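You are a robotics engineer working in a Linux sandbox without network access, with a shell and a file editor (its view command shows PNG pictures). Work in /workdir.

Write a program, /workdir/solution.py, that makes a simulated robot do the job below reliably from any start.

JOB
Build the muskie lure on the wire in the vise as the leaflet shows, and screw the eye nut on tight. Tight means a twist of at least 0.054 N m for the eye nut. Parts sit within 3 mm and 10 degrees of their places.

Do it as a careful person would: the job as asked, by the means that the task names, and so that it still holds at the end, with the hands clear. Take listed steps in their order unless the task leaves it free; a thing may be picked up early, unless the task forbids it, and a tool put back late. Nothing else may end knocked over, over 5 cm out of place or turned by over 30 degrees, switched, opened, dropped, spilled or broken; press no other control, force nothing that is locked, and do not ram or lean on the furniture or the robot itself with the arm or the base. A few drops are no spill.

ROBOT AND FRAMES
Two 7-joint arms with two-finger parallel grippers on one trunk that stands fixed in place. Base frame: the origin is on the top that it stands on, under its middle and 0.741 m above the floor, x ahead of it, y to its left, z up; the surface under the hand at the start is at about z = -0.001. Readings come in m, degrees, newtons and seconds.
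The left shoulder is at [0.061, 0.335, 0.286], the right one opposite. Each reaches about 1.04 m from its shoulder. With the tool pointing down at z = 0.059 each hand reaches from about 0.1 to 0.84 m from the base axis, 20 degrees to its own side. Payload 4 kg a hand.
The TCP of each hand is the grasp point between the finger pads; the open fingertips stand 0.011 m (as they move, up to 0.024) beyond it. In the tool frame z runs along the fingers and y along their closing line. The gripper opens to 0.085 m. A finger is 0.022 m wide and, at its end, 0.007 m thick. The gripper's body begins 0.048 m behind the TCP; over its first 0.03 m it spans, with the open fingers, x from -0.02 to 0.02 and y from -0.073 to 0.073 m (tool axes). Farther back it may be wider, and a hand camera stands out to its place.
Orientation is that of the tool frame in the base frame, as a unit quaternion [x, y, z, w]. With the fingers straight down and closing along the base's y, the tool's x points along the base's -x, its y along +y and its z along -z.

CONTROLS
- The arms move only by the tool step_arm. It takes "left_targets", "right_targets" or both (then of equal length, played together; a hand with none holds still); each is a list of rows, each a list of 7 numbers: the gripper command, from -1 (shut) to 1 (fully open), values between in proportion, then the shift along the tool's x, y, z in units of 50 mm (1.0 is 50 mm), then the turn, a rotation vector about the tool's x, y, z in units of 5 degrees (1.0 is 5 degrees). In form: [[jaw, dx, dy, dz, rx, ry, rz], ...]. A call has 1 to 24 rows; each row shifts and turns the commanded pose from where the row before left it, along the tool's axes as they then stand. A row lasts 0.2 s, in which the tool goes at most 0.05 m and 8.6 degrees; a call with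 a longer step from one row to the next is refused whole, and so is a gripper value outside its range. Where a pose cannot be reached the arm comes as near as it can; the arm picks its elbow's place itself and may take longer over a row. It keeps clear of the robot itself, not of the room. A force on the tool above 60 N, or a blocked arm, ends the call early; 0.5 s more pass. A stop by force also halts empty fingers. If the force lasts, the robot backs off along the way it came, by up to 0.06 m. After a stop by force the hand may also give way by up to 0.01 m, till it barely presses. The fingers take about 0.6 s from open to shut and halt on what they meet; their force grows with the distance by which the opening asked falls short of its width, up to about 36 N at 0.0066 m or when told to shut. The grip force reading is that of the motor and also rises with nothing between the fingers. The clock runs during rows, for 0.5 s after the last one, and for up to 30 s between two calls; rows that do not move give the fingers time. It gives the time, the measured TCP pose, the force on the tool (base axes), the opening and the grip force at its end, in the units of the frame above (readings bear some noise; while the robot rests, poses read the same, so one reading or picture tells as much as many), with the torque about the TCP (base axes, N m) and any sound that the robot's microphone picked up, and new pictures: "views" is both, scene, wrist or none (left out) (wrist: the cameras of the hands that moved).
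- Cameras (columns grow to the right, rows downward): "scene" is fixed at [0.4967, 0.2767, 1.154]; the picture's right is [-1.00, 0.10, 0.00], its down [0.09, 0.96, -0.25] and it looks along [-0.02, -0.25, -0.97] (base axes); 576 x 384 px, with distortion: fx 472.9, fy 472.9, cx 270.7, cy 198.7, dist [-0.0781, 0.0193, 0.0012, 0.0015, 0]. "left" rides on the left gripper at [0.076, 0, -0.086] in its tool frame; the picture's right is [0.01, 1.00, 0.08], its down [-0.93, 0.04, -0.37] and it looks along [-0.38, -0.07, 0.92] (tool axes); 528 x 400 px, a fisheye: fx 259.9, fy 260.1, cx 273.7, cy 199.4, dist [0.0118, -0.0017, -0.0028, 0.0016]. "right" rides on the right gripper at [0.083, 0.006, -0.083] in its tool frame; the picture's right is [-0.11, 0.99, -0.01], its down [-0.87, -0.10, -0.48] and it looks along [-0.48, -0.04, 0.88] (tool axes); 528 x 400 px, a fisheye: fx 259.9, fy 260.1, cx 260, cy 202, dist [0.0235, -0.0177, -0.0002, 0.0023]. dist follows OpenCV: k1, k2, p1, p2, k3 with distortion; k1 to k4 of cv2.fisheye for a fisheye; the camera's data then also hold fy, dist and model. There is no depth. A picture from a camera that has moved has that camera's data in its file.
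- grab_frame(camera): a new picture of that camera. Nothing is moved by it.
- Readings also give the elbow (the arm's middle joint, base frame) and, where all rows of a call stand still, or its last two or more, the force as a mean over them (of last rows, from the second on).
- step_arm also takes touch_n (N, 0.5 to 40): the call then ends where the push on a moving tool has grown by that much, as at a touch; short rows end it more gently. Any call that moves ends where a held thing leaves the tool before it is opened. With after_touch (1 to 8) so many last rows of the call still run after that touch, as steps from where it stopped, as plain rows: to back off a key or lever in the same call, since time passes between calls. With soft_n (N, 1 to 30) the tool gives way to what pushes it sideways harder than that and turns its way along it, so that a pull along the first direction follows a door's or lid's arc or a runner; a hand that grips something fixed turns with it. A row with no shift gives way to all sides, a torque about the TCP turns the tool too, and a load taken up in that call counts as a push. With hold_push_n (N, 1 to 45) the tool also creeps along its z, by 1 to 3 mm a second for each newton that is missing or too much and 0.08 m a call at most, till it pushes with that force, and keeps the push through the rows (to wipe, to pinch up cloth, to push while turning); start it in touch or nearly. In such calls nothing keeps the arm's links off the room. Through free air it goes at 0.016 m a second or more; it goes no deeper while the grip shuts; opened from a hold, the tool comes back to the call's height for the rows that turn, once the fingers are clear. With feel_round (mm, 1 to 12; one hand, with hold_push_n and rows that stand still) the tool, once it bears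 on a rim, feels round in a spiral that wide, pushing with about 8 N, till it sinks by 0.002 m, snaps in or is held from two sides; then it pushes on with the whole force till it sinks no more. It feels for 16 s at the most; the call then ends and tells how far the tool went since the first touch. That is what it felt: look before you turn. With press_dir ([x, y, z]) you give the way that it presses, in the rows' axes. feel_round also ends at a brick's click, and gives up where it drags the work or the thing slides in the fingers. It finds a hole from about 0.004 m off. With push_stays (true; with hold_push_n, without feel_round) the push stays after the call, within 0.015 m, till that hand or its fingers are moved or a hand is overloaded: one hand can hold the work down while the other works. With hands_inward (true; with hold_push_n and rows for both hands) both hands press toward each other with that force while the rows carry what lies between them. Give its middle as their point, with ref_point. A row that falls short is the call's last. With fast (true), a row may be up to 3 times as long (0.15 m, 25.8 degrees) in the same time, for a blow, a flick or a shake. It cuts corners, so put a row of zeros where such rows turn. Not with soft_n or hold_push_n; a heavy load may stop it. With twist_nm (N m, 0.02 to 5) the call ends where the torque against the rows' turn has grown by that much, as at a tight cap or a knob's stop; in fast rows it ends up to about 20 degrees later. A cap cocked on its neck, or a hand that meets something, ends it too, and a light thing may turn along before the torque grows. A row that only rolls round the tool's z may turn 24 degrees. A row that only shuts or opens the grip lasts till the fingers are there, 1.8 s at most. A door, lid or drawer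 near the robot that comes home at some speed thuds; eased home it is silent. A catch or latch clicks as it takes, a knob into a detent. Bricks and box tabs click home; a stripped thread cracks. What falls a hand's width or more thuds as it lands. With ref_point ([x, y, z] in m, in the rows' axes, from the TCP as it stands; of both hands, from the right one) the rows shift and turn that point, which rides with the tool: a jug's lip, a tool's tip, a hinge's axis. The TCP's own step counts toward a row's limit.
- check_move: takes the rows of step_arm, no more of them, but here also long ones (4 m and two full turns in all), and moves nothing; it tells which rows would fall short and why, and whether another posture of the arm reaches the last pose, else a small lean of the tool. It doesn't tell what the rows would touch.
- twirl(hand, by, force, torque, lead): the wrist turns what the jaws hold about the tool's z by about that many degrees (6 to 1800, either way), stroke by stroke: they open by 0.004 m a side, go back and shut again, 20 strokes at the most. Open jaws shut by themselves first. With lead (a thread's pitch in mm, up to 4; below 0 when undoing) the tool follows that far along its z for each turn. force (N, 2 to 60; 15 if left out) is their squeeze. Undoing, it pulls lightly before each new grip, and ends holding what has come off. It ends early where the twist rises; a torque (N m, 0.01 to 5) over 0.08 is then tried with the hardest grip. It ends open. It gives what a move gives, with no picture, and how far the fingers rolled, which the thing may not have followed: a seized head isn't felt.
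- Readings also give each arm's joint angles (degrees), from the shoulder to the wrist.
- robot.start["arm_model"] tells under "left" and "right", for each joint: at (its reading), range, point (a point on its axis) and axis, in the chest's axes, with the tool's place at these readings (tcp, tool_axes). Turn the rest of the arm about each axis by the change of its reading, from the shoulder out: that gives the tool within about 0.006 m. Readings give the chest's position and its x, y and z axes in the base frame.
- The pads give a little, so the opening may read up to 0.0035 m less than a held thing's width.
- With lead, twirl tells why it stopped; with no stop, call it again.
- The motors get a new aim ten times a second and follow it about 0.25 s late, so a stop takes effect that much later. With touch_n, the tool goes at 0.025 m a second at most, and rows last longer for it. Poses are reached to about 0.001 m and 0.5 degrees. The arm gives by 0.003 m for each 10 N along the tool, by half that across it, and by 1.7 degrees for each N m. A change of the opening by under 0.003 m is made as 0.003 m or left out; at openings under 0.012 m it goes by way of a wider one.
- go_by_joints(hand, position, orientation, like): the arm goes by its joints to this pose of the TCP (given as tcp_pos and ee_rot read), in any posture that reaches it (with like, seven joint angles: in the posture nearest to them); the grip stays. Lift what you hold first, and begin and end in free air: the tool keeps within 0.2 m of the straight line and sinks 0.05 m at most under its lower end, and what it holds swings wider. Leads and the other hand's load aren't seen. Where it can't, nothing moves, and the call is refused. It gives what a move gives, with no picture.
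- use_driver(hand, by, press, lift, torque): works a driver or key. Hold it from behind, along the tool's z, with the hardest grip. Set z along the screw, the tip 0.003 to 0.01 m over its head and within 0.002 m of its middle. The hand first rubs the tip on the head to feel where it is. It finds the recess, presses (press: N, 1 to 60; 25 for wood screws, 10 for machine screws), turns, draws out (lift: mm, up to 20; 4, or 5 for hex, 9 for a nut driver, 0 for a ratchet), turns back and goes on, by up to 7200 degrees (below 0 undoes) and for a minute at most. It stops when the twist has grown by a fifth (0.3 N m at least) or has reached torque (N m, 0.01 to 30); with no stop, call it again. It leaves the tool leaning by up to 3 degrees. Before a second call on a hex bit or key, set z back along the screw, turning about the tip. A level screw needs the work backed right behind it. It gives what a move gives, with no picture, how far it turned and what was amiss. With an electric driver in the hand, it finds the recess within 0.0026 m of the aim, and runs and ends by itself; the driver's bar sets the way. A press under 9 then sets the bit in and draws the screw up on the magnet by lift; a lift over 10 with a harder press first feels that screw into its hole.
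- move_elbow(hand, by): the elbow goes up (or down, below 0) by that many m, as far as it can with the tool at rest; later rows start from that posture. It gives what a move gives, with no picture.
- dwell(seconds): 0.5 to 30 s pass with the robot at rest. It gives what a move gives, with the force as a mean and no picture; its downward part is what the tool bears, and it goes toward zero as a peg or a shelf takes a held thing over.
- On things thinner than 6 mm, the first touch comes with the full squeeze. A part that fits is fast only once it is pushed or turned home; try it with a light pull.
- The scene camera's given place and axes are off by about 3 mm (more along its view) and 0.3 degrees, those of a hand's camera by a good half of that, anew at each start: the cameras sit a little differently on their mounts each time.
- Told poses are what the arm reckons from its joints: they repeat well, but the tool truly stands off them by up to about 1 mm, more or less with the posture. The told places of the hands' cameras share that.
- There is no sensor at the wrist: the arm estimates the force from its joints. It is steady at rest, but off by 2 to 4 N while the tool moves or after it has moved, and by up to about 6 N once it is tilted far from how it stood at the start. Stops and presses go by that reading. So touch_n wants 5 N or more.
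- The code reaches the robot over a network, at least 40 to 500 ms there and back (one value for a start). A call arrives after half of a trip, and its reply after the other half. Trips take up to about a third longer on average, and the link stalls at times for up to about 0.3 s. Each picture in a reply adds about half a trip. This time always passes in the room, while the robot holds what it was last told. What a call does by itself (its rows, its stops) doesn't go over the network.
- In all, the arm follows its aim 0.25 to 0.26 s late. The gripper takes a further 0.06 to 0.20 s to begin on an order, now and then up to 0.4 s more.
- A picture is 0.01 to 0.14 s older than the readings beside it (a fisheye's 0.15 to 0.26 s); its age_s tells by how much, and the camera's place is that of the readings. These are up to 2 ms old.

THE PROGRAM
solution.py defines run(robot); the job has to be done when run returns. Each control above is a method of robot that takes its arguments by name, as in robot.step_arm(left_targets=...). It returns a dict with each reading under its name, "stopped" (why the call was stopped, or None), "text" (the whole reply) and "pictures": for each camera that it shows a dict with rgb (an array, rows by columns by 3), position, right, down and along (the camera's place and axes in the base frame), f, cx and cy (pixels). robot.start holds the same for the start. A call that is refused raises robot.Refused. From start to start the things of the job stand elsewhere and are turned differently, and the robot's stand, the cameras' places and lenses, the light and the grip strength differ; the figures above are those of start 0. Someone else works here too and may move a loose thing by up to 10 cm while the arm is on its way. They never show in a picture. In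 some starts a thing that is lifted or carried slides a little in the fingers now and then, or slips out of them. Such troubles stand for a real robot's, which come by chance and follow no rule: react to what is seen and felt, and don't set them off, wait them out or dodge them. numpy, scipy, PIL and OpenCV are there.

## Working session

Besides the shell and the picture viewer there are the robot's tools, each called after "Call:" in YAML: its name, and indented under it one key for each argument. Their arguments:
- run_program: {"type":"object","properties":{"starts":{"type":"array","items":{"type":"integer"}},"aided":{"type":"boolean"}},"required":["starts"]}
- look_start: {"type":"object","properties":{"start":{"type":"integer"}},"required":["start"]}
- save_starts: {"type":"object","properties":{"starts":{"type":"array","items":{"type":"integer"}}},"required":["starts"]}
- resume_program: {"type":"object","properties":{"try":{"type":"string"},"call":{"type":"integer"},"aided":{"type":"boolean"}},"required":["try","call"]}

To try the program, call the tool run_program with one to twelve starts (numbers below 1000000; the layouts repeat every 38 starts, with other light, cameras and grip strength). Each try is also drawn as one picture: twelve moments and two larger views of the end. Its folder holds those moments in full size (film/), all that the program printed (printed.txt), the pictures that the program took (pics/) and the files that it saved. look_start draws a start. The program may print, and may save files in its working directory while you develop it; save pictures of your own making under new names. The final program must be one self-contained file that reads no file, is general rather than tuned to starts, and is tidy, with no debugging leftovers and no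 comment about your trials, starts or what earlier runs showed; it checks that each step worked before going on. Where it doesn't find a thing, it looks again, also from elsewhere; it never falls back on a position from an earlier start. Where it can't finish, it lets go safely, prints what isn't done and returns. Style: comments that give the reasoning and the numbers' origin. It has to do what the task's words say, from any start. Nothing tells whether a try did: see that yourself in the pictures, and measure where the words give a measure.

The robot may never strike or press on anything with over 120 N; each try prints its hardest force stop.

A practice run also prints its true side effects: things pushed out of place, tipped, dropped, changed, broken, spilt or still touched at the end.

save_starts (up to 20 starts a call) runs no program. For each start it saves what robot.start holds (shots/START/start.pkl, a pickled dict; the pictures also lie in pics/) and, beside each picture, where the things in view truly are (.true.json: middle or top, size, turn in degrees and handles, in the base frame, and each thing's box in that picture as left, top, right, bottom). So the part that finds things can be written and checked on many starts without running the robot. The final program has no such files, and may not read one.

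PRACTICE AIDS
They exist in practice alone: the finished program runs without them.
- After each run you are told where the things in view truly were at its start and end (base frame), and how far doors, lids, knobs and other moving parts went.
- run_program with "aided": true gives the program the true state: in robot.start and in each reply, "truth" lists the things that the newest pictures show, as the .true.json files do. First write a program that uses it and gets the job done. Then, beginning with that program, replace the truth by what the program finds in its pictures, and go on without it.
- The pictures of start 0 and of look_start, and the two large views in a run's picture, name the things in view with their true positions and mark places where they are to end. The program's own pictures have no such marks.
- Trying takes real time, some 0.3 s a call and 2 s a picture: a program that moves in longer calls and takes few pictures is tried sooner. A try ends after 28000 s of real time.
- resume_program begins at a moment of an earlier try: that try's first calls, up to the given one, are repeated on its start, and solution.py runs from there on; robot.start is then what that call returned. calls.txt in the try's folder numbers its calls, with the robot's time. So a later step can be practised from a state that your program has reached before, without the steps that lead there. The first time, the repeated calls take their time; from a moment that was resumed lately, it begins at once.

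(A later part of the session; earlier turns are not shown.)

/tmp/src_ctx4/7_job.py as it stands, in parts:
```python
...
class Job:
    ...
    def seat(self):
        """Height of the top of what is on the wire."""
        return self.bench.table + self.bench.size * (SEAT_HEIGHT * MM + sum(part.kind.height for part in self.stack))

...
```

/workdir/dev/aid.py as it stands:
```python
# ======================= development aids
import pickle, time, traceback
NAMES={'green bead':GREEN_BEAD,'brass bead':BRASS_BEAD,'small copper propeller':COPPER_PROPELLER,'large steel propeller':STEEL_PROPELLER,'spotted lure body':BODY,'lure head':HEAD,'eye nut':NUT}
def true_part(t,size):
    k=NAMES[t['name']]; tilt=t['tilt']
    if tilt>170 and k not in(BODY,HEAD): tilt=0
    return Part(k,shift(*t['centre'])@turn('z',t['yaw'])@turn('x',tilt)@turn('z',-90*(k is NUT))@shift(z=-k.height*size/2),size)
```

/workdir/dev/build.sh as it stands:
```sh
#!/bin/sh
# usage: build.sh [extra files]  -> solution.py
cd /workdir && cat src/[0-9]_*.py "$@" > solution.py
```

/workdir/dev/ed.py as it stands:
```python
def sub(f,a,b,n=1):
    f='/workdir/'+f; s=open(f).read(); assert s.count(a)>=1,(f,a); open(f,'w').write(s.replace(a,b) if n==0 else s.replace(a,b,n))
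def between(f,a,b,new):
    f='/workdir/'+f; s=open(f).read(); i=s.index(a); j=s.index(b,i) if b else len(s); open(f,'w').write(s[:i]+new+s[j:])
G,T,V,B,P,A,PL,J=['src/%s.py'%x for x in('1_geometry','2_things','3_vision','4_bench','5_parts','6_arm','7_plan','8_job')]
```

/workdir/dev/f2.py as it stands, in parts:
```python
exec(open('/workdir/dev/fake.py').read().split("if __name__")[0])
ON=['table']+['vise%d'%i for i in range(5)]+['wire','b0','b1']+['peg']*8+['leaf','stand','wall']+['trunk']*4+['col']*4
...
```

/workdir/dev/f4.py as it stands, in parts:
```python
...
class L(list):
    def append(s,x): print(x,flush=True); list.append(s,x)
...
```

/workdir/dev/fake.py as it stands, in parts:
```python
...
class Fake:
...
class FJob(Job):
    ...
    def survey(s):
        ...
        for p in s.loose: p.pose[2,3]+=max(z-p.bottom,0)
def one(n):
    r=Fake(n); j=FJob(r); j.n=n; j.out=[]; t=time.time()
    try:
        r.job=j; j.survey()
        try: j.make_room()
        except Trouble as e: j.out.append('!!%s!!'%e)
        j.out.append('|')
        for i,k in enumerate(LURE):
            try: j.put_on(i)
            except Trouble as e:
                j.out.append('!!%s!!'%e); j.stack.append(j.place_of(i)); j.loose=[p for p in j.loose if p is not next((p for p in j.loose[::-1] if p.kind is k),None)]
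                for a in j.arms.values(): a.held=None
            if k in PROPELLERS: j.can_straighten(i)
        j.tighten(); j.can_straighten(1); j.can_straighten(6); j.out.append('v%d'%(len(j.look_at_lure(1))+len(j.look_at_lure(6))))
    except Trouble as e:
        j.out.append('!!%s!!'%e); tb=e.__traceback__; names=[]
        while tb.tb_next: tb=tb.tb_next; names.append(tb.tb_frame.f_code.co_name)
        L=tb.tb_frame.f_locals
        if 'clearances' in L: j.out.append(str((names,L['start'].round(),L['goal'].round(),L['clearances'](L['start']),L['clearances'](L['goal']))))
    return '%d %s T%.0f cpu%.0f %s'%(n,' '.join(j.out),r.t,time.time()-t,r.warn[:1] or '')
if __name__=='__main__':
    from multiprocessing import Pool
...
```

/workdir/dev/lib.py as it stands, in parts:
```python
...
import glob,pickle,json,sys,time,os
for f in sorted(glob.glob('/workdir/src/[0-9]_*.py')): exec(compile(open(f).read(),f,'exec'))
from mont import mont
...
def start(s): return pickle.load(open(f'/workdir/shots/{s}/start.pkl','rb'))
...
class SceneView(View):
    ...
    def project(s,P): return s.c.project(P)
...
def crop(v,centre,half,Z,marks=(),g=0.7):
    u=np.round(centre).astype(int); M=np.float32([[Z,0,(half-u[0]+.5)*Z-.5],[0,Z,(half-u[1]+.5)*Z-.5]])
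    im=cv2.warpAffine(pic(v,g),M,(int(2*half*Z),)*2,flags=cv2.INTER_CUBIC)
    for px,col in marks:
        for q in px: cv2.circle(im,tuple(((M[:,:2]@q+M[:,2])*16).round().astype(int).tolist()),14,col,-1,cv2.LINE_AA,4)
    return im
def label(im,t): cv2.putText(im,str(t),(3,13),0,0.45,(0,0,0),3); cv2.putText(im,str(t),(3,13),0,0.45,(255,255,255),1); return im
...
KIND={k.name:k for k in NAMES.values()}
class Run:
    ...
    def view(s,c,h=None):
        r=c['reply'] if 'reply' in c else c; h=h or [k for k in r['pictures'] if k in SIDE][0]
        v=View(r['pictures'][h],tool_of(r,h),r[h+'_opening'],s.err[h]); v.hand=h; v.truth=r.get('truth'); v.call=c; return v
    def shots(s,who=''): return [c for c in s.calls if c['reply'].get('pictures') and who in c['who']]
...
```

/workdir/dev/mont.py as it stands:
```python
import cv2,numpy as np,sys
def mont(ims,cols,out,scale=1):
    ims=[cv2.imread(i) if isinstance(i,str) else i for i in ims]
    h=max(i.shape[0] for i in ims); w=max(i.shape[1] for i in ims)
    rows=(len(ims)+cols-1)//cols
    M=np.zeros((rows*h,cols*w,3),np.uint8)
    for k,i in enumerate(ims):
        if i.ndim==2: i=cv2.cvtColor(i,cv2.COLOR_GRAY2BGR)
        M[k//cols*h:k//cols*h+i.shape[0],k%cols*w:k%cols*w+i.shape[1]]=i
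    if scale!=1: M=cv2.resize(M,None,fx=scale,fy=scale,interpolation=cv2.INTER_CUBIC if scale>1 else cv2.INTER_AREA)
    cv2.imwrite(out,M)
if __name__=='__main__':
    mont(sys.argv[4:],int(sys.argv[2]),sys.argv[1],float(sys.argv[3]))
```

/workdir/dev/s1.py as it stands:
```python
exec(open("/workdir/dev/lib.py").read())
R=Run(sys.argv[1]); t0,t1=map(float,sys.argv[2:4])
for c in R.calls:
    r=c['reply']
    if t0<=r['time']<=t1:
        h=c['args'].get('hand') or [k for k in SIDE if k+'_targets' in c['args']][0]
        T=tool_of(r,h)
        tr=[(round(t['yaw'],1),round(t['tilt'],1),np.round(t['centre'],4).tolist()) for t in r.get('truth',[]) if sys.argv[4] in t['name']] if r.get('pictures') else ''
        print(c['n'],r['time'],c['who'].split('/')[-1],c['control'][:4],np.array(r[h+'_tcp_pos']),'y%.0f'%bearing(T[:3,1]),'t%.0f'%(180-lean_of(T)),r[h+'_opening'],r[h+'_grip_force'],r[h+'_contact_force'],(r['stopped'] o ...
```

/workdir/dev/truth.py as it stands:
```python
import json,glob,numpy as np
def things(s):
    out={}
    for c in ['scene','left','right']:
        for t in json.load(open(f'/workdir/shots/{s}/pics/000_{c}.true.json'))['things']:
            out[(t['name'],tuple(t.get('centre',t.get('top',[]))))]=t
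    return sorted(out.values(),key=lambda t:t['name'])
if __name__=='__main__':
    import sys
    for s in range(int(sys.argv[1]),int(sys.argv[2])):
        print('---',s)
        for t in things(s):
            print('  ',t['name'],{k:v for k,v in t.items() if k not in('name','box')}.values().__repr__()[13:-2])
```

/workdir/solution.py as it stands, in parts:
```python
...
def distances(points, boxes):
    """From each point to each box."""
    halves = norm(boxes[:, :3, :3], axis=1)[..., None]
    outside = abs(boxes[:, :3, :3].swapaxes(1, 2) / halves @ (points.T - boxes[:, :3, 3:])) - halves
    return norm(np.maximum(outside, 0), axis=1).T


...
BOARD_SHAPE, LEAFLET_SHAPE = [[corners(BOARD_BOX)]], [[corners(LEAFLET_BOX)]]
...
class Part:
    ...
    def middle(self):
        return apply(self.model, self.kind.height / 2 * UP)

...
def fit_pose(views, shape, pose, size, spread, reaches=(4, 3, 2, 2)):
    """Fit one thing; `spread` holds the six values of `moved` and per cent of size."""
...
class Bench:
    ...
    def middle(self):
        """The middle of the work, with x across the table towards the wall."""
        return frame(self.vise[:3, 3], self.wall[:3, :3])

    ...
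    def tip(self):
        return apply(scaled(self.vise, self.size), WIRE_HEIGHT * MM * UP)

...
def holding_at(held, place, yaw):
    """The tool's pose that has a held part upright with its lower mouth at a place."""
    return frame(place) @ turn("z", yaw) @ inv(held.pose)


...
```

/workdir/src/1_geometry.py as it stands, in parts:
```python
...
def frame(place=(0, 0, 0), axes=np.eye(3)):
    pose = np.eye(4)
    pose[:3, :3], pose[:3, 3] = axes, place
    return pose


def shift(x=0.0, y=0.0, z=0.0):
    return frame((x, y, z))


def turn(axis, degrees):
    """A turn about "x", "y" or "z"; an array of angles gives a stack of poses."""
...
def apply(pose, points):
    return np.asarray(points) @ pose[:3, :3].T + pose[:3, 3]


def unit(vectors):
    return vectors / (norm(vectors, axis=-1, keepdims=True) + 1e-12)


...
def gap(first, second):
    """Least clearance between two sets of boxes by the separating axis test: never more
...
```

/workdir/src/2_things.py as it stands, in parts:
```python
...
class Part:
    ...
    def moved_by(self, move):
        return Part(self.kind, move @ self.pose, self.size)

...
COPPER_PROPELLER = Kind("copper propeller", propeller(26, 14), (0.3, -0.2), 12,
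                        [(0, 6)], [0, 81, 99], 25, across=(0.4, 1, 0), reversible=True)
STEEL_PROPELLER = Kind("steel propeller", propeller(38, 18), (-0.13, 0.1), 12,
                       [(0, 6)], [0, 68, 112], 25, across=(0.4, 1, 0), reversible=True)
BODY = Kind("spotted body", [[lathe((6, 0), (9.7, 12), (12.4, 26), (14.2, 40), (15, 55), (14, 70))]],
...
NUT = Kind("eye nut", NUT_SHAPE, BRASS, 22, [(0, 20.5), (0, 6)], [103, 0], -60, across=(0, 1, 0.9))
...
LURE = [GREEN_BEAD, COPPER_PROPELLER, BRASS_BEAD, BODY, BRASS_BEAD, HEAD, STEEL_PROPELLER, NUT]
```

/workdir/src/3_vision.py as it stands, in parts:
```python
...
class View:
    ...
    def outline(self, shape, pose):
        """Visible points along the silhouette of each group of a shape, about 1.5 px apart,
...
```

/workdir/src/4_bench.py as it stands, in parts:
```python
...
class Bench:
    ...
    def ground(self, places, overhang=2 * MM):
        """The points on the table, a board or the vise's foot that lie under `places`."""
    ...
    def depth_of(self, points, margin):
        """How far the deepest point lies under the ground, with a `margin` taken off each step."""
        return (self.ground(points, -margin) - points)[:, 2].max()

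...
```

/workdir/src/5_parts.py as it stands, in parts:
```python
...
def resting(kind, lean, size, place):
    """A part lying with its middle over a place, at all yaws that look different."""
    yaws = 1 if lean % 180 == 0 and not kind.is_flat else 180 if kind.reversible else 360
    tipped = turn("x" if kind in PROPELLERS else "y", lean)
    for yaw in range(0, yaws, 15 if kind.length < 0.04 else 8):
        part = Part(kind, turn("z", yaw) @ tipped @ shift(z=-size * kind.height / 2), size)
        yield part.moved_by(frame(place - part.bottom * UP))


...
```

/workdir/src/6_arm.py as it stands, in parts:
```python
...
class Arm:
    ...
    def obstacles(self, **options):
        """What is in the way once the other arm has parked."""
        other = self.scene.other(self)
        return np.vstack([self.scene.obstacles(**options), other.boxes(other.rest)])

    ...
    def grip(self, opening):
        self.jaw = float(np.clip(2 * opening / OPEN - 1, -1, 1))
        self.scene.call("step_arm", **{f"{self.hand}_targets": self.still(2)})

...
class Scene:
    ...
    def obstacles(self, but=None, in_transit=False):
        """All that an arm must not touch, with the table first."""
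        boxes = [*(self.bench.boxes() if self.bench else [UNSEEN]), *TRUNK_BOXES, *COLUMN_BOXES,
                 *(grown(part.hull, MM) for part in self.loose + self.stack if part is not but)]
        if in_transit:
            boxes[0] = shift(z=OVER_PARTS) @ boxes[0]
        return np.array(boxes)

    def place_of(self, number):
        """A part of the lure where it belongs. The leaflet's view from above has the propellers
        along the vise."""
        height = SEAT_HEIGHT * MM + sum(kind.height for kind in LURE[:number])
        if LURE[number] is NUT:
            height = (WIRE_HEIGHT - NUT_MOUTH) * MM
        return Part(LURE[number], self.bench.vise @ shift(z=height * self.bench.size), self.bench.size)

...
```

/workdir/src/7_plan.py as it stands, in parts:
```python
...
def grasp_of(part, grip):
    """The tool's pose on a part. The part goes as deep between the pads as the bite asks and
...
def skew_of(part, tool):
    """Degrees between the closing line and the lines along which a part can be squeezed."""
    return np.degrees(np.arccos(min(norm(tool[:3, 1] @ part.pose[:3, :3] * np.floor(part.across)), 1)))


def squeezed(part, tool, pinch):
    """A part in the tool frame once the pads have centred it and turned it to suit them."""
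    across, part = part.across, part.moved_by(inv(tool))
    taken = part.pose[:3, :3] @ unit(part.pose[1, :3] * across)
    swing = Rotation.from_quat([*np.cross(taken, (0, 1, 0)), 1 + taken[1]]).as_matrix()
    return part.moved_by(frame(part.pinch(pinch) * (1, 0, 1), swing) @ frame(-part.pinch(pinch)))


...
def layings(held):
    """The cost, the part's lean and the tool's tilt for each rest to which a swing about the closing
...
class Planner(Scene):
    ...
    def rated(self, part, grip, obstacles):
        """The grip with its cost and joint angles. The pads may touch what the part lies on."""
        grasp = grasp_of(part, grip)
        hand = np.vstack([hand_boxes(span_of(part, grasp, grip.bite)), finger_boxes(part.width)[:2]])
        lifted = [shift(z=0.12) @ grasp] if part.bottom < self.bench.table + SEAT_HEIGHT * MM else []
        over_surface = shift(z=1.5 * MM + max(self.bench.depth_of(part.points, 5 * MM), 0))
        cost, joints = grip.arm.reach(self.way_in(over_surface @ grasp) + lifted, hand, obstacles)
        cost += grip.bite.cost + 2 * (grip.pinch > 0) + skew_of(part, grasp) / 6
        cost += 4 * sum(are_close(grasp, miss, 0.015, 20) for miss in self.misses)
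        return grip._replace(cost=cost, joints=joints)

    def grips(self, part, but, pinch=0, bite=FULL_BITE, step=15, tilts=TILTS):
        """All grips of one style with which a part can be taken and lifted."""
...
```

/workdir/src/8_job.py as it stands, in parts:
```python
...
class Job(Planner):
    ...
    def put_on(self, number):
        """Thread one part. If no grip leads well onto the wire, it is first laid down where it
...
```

```bash
cd /workdir/dev && python3 s1.py 035_start148 360 378 copper | cut -c1-150 | tail -9; python3 s1.py 035_start148 612 670 steel | cut -c1-150 | grep -v "go_b" | tail -22; python3 s1.py 035_start148 730 747 steel | cut -c1-150; python3 - <<'EOF'
exec(open("/workdir/dev/lib.py").read())
R=Run('035_start148'); s=R.bench.size; ims=[]
for c in R.shots('pick'):
        k=KIND[c['wanted'][0]]; v=R.view(c); P=Part(k,c['wanted'][1],s)
        o=[x['reply'][v.hand+'_opening'] for x in R.calls[c['n']:c['n']+2]]
        ims.append(label(crop(v,v.project(P.middle),120,1.8,[(v.outline(k.shape,P.model)[1][::3],(0,0,255))]),'%.0f %.4f'%(c['reply']['time'],o[-1])))
mont(ims[:6],3,'/tmp/a.png')
EOF
```

```text
11 367.5 pick step [ 0.4539 -0.0111  0.0126] y-47 t35 0.0612 0.0 [0.8, -0.8, 1.9]  
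12 368.3 pick step [ 0.4541 -0.0111  0.0123] y-47 t35 0.0612 0.6 [0.9, -0.9, 2.6]  
13 369.2 pick step [ 0.4542 -0.0112  0.0122] y-47 t35 0.0612 0.7 [0.8, -1.0, 4.2]  
14 370.1 pick step [ 0.4542 -0.0113  0.0121] y-47 t35 0.0616 1.0 [0.6, -0.8, 6.1]  
15 371.0 pick step [ 0.4542 -0.0112  0.0122] y-47 t35 0.0612 0.2 [0.8, -1.1, 3.0]  
16 372.1 pick step [ 0.4541 -0.0112  0.0122] y-47 t35 0.0612 0.1 [0.5, -0.8, 2.5]  [(-31.0, 81, [0.45, -0.013, -0.002])]
17 373.5 pick step [ 0.4534 -0.0107  0.0129] y-48 t35 0.0612 0.1 [0.5, 0.1, 1.8]  
18 375.6 pick step [ 0.455  -0.0098  0.0165] y-48 t35 0.0015 32.5 [-0.5, 1.0, 6.3]  
19 376.6 free_hands step [ 0.455  -0.0098  0.0165] y-48 t35 0.0015 32.6 [-0.5, 1.0, 6.2]  
144 612.2 pick step [0.3561 0.0413 0.0057] y-46 t25 0.0847 0.1 [-1.0, 0.0, 3.3]  
145 613.3 pick step [0.3562 0.0411 0.006 ] y-46 t25 0.0847 0.0 [-1.0, -0.1, 3.3]  [(134.0, 0, [0.357, 0.043, -0.003])]
146 614.6 pick step [0.3565 0.0424 0.0073] y-46 t25 0.0847 0.0 [0.0, -1.3, 2.7]  
147 616.2 pick step [0.3564 0.0426 0.0073] y-46 t25 0.0811 40.0 [-0.2, -1.0, 2.9]  
148 617.5 pick step [0.3566 0.0422 0.0169] y-46 t25 0.0811 39.6 [-0.2, -0.7, 0.2]  
149 619.4 pick step [0.3561 0.0426 0.1219] y-46 t25 0.0811 39.3 [-0.5, -0.6, 1.1]  
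153 627.8 set_down step [ 0.5243 -0.2019  0.014 ] y-60 t43 0.0811 40.1 [-1.3, 1.0, 1.6]  
154 628.7 set_down step [ 0.525  -0.2024  0.0122] y-60 t43 0.0811 39.6 [-1.1, 1.2, 1.0]  
155 629.5 set_down step [ 0.5252 -0.2025  0.0115] y-60 t43 0.0811 39.4 [-0.8, 0.8, 1.2]  
156 630.4 set_down step [ 0.5251 -0.2023  0.0103] y-60 t43 0.0811 40.1 [-0.4, 0.7, 1.6]  
157 631.3 set_down step [ 0.5252 -0.2023  0.0088] y-60 t43 0.0811 39.1 [-0.3, 0.6, 1.5]  
158 632.2 set_down step [ 0.5249 -0.2024  0.0077] y-60 t43 0.0811 39.6 [-0.6, 0.3, 2.0]  
159 633.1 set_down step [ 0.5249 -0.2024  0.0068] y-60 t43 0.0811 39.7 [-0.5, 0.0, 3.0]  
160 633.9 set_down step [ 0.5249 -0.2025  0.0068] y-60 t43 0.0811 40.1 [-1.6, 1.4, 6.0]  
161 634.8 set_down step [ 0.5249 -0.2025  0.0068] y-60 t43 0.0811 40.1 [-1.9, 1.8, 6.7]  
162 635.7 set_down step [ 0.5249 -0.2025  0.0068] y-60 t43 0.0811 40.3 [-1.0, 0.7, 4.7]  
163 637.0 set_down step [ 0.5252 -0.2025  0.0056] y-60 t43 0.0851 0.1 [-0.5, 0.1, 2.4]  
164 639.8 set_down step [ 0.5019 -0.2166  0.136 ] y-60 t42 0.0851 0.1 [-0.6, 1.2, -0.2]  
166 643.8 look_from step [ 0.4792 -0.0454  0.2531] y-50 t15 0.0851 0.0 [0.5, -0.2, 2.4]  [(132.0, 0, [0.54, -0.193, -0.003])]
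168 647.0 look_from step [ 0.2795 -0.0321  0.2524] y-50 t15 0.0851 0.1 [0.2, -0.7, 1.0]  [(132.0, 0, [0.54, -0.193, -0.003])]
171 653.7 look_from step [ 0.0838 -0.1276  0.2531] y-150 t15 0.0851 0.0 [0.9, 0.1, 1.3]  [(132.0, 0, [0.54, -0.193, -0.003])]
176 665.7 look_from step [ 0.703  -0.069   0.2616] y-30 t15 0.064 0.1 [-1.6, -0.6, -0.5]  [(132.0, 0, [0.54, -0.193, -0.003])]
198 730.7 pick step [ 0.5412 -0.1936  0.0146] y42 t0 0.0253 0.0 [-0.7, -0.5, 1.4]  
199 731.6 pick step [ 0.5414 -0.1934  0.0145] y42 t0 0.0253 0.1 [-0.9, -0.2, 3.1]  
200 732.4 pick step [ 0.5409 -0.1938  0.0146] y42 t0 0.0253 0.2 [1.0, -0.4, -0.8]  
201 733.5 pick step [ 0.541  -0.1937  0.0146] y42 t0 0.0253 0.1 [0.7, -0.6, -1.1]  [(132.0, 0, [0.54, -0.193, -0.003])]
202 734.9 pick step [ 0.5398 -0.1929  0.0146] y42 t0 0.0253 0.1 [0.2, -0.9, 0.5]  
203 736.3 pick step [ 0.5399 -0.193   0.015 ] y42 t0 0.0131 39.9 [0.5, 0.3, 2.2]  
204 737.6 pick step [ 0.5391 -0.193   0.0243] y42 t0 0.0131 40.2 [-0.1, -1.8, -1.6]  
205 739.5 pick step [ 0.5392 -0.1929  0.1295] y42 t0 0.0131 40.1 [0.3, 0.3, -2.0]  
206 740.6 set_down go_b [ 0.5988 -0.2112  0.2063] y46 t10 0.0131 40.3 [-1.7, -1.7, -0.2]  
207 742.3 set_down go_b [ 0.4909 -0.0452  0.1978] y73 t6 0.0131 39.2 [-0.8, -0.7, -0.6]  
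208 743.6 set_down go_b [0.4267 0.0098 0.1458] y90 t0 0.0131 39.9 [1.1, -0.6, -0.8]  
209 745.6 set_down step [0.4289 0.012  0.0304] y90 t1 0.0004 30.7 [-0.8, -3.2, 16.1]  
210 746.7 free_hands step [0.4283 0.0114 0.027 ] y90 t1 0.0 29.9 [0.0, 0.2, 8.8]  
```

View /tmp/a.png

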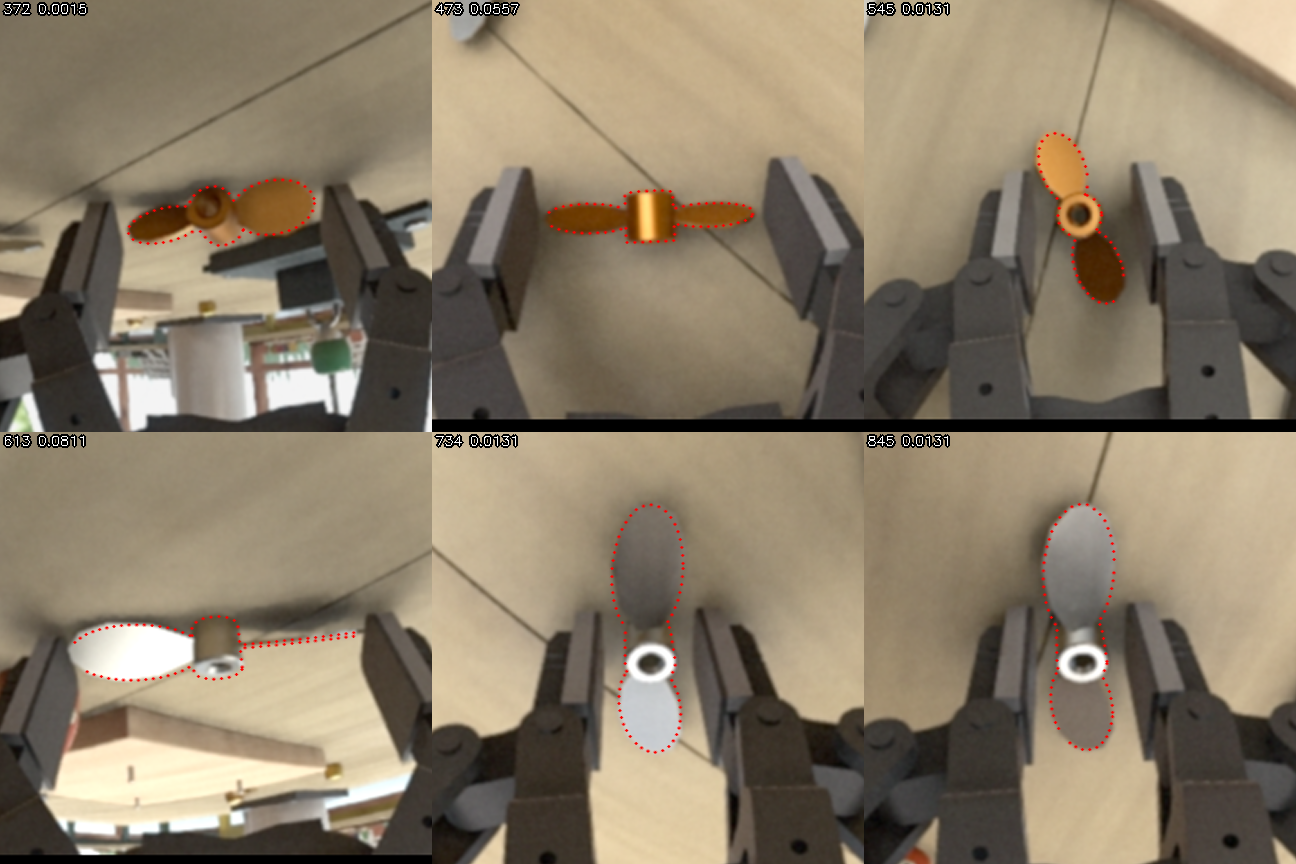

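```bash
cd /workdir/dev && python3 - <<'EOF'
from ed import *
sub(PL,'''        cost += grip.bite.cost + 2 * (grip.pinch > 0) + skew_of(part, grasp) / 6
''','''        cost += grip.bite.cost + 2 * (grip.pinch > 0) + skew_of(part, grasp) / (1 if part.is_on_edge else 6)
''')
EOF
cat > drop.py <<'EOF'
exec(open("/workdir/dev/fake.py").read().split('def one(n)')[0])
def setup(seed):
    g=np.random.default_rng(seed); n=int(g.integers(38)); num=int(g.integers(8)); k=LURE[num]
    r=Fake(n); j=FJob(r); j.n=n; j.out=['']; r.job=j; j.survey(); b=j.bench
    for i in range(num+1): j.loose.remove(next(p for p in j.loose if p.kind is LURE[i]))
    j.stack=[j.place_of(i) for i in range(num)]
    lean=k.rests[int(g.choice(len(k.rests),p=unit(np.array([1,1,.3][:len(k.rests)]) if k is not NUT else np.array([1,.3]))**2/(unit(np.array([1,1,.3][:len(k.rests)]) if k is not NUT else np.array([1,.3]))**2).sum()))]
    while True:
        xy=g.normal(size=2)*g.choice([.04,.1,.2])
        if not -.21<xy[0]<.53: continue
        pl=b.ground(apply(b.middle,(*xy,0))); p=next(resting(k,lean,b.size,pl)); p=p.moved_by(frame(pl)@turn('z',g.uniform(0,360))@frame(-pl))
        if gap((shift(z=.003)@p.hull)[None],j.obstacles()[1:])>0 and b.depth_of(p.points,0)<.001: break
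    j.loose.append(p)
    for a in j.arms.values(): r.q[a.hand]=a.rest.astype(float)
    return r,j,num,p,'%d L%d %d:%s lean%d at %s base %s'%(seed,n,num,k.name[:5],lean,(apply(inv(b.vise),pl)*1e3).round().astype(int),pl[:2].round(2))
def one(seed):
    r,j,num,p,head=setup(seed); t=time.time()
    try: j.put_on(num)
    except Trouble as e: j.out.append('!!%s!!'%e)
    return '%s %s cpu%.0f %s'%(head,' '.join(j.out),time.time()-t,r.warn[:1] or '')
if __name__=='__main__':
    from multiprocessing import Pool
    cv2.setNumThreads(1); a=[int(a) for a in sys.argv[1:]]
    for x in Pool(2).imap(one,range(*a) if len(a)==2 else a): print(x,flush=True)
EOF
(python3 drop.py 0 300 > /tmp/drop.txt 2>&1 &); sleep 560; wc -l /tmp/drop.txt; grep '!!\|\[(\|Error' /tmp/drop.txt | cut -c1-220
```

```text
84 /tmp/drop.txt
13 L34 6:steel lean68 at [  2 -73   0] base [ 0.42 -0.03]  ste:L-12(22)> ste:R0(21)> ste:R0(21)> ste:R0(21)> ste:R0(21)> ste:R0(21)> ste:R0(21)> ste:R0(21)> !!no grip on the steel propeller leads onto the wire!! cpu78 
37 L6 5:red h lean104 at [-26 -53   0] base [0.66 0.06]  red:L-6k14[p0 -2.5 2.5](14)> red:L-44(6) cpu34 [('short', 'left', ['pick'], array([ 23.,  69.,   1.,  11.,  -3., 105., -20.]))]
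52 L36 4:brass lean90 at [ 18 -19  10] base [0.24 0.17]  red:R-25(2)> !!no arm can take the brass bead!! cpu30 
54 L11 1:coppe lean81 at [ 352 -246    0] base [ 1.01 -0.15]  !!no arm can take the copper propeller!! cpu6 
62 L17 4:brass lean90 at [-17  19  10] base [0.18 0.09]  eye:R-9k30[p0 -2.5 2.5](12)> ste:R-25k15(7)> !!no arm can take the brass bead!! cpu58 
```

```bash
cd /workdir/dev && python3 - <<'EOF'
__name__='x'
exec(open("/workdir/dev/drop.py").read())
r,j,num,p,head=setup(13); print(head,p.width,p.is_on_edge)
for g in j.grips(p,p,step=180): print(g.arm.hand,g.heading,g.tilt,round(g.cost,1),list(layings(squeezed(p,grasp_of(p,g),0))))
EOF
```

```text
13 L34 6:steel lean68 at [  2 -73   0] base [ 0.42 -0.03] 0.08113953012258755 True
left 0 -12 1.8 [(np.float64(20.0256), 68, np.int64(-12)), (np.float64(20.05308416), 112, np.int64(32))]
left 0 -25 2.3 [(np.float64(20.18974736), 68, np.int64(-25)), (np.float64(20.00234256), 112, np.int64(19))]
left 0 -35 2.2 [(np.float64(20.54700816), 68, np.int64(-35)), (np.float64(20.00000016), 112, np.int64(9))]
left 180 35 3.1 [(np.float64(20.08503056), 68, np.int64(35)), (np.float64(20.01336336), 112, np.int64(-9))]
left 180 44 5.0 [(np.float64(20.26873856), 68, np.int64(44)), (np.float64(20.00065536), 112, np.int64(0))]
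right 0 -12 1.8 [(np.float64(20.0256), 68, np.int64(-12)), (np.float64(20.05308416), 112, np.int64(32))]
right 0 -25 2.4 [(np.float64(20.18974736), 68, np.int64(-25)), (np.float64(20.00234256), 112, np.int64(19))]
right 0 -35 4.0 [(np.float64(20.54700816), 68, np.int64(-35)), (np.float64(20.00000016), 112, np.int64(9))]
right 180 35 5.5 [(np.float64(20.08503056), 68, np.int64(35)), (np.float64(20.01336336), 112, np.int64(-9))]
```

```bash
cd /workdir/dev; pgrep -fc drop.py; python3 - <<'EOF'
from ed import *
sub(T,'[0, 81, 99]','[0, 81]')
sub(T,'[0, 68, 112]','[0, 68]')
sub(P,'else 180 if kind.reversible else 360','else 180 if kind.reversible and lean % 90 == 0 else 360')
EOF
grep -n "is_on_edge" ../src/*.py | cut -c1-150; wc -l /tmp/drop.txt; grep '!!\|\[(\|Error' /tmp/drop.txt | cut -c1-200 | tail -n +6
```

```text
3
../src/2_things.py:104:    def is_on_edge(self):
../src/2_things.py:110:        return self.size * (self.kind.length if self.is_on_edge else MM * self.kind.width)
../src/2_things.py:114:        return np.array((1, 0.9, 0.9) if self.is_on_edge else self.kind.across)
../src/7_plan.py:122:        cost += grip.bite.cost + 2 * (grip.pinch > 0) + skew_of(part, grasp) / (1 if part.is_on_edge else 6)
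../src/7_plan.py:168:        for grip in [] if part.is_propped or part.is_on_edge else self.grips(part, part):
252 /tmp/drop.txt
138 L24 4:brass lean90 at [ 79 180   0] base [ 0.03 -0.21]  !!no arm can take the brass bead!! cpu14 
175 L28 4:brass lean90 at [ -84 -247    0] base [ 0.52 -0.11]  !!no arm can take the brass bead!! cpu14 
```

```bash
cd /workdir && dev/build.sh && awk 'length>120{print FILENAME":"FNR": "length": "$0}' solution.py; python3 -m pyflakes solution.py 2>&1 | head; python3 -m pycodestyle --max-line-length=120 solution.py 2>&1 | head; python3 - <<'EOF'
import re,ast,collections
s=open('/workdir/solution.py').read()
print([s[:m.start()].count('\n') for m in re.finditer(r'\n{4,}',s)],[s[:m.start()].count('\n') for m in re.finditer(r'[^\n]\n{1,2}# -----',s)])
t=ast.parse(s); names=set()
for n in ast.walk(t):
    if isinstance(n,(ast.FunctionDef,ast.ClassDef)): names.add(n.name)
    if isinstance(n,ast.Name) and isinstance(n.ctx,ast.Store): names.add(n.id)
    if isinstance(n,ast.Attribute) and isinstance(n.ctx,ast.Store): names.add(n.attr)
print([n for n in names if len(re.findall(r'\b%s\b'%n,s))<2])
EOF
cd dev; python3 - <<'EOF'
__name__='x'
exec(open("/workdir/dev/drop.py").read())
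for seed in (138,175):
    r,j,num,p,head=setup(seed); O=j.obstacles(but=p); d=distances(p.middle[None],O)[0]
    print(head,[(ON[k] if k<len(ON) else k,round(d[k],3).item()) for k in np.argsort(d)[1:5]])
EOF
```

```text
solution.py:680: 122:                 fits[end] += [fit_pose(views, BOARD_SHAPE, rough @ turn("z", yaw), size, (5, 5, 0, 0, 0, 4, 4), (6, 4, 2))
solution.py:1563: 121:                 poses = [holding_at(held, (*tip[:2], z), yaw) for z in np.linspace(tip[2] + 0.025, seat[2, 3] + fall, 3)]
python3.13: No module named pyflakes
python3.13: No module named pycodestyle
[791, 1235] [252]
['run']
138 L24 4:brass lean90 at [ 79 180   0] base [ 0.03 -0.21] [('stand', 0.021), ('leaf', 0.048), ('col', 0.057), ('col', 0.069)]
175 L28 4:brass lean90 at [ -84 -247    0] base [ 0.52 -0.11] [('leaf', 0.028), ('stand', 0.034), (np.int64(33), 0.174), ('b0', 0.174)]
```

```bash
cd /workdir/dev && python3 - <<'EOF'
from ed import *
import glob,re
sub(B,'''                fits[end] += [fit_pose(views, BOARD_SHAPE, rough @ turn("z", yaw), size, (5, 5, 0, 0, 0, 4, 4), (6, 4, 2))
                              for yaw in (0, 90)]
''','''                fits[end] += [fit_pose(views, BOARD_SHAPE, pose, size, (5, 5, 0, 0, 0, 4, 4), (6, 4, 2))
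                              for pose in rough @ turn("z", [0, 90])]
''')
sub(PL,'''                poses = [holding_at(held, (*tip[:2], z), yaw) for z in np.linspace(tip[2] + 0.025, seat[2, 3] + fall, 3)]
''','''                poses = [holding_at(held, (*tip[:2], z), yaw)
                         for z in np.linspace(tip[2] + 0.025, seat[2, 3] + fall, 3)]
''')
F=sorted(glob.glob('/workdir/src/[0-9]_*.py'))
for f in F:
    s=re.sub(r'\n{4,}','\n\n\n',open(f).read().strip('\n'))+'\n'
    open(f,'w').write(('\n\n' if f!=F[0] else '')+s)
EOF
cd .. && dev/build.sh && python3 -c "import runpy;runpy.run_path('solution.py')" && wc -l solution.py && cp solution.py dev/final_v1.py; grep '!!\|Error' /tmp/drop.txt | cut -c1-200 | tail -n +7; wc -l /tmp/drop.txt
```

```text
2004 solution.py
260 L35 7:eye n lean103 at [-556  113    0] base [ 1.17 -0.25]  !!no arm can take the eye nut!! cpu13 
265 /tmp/drop.txt
```

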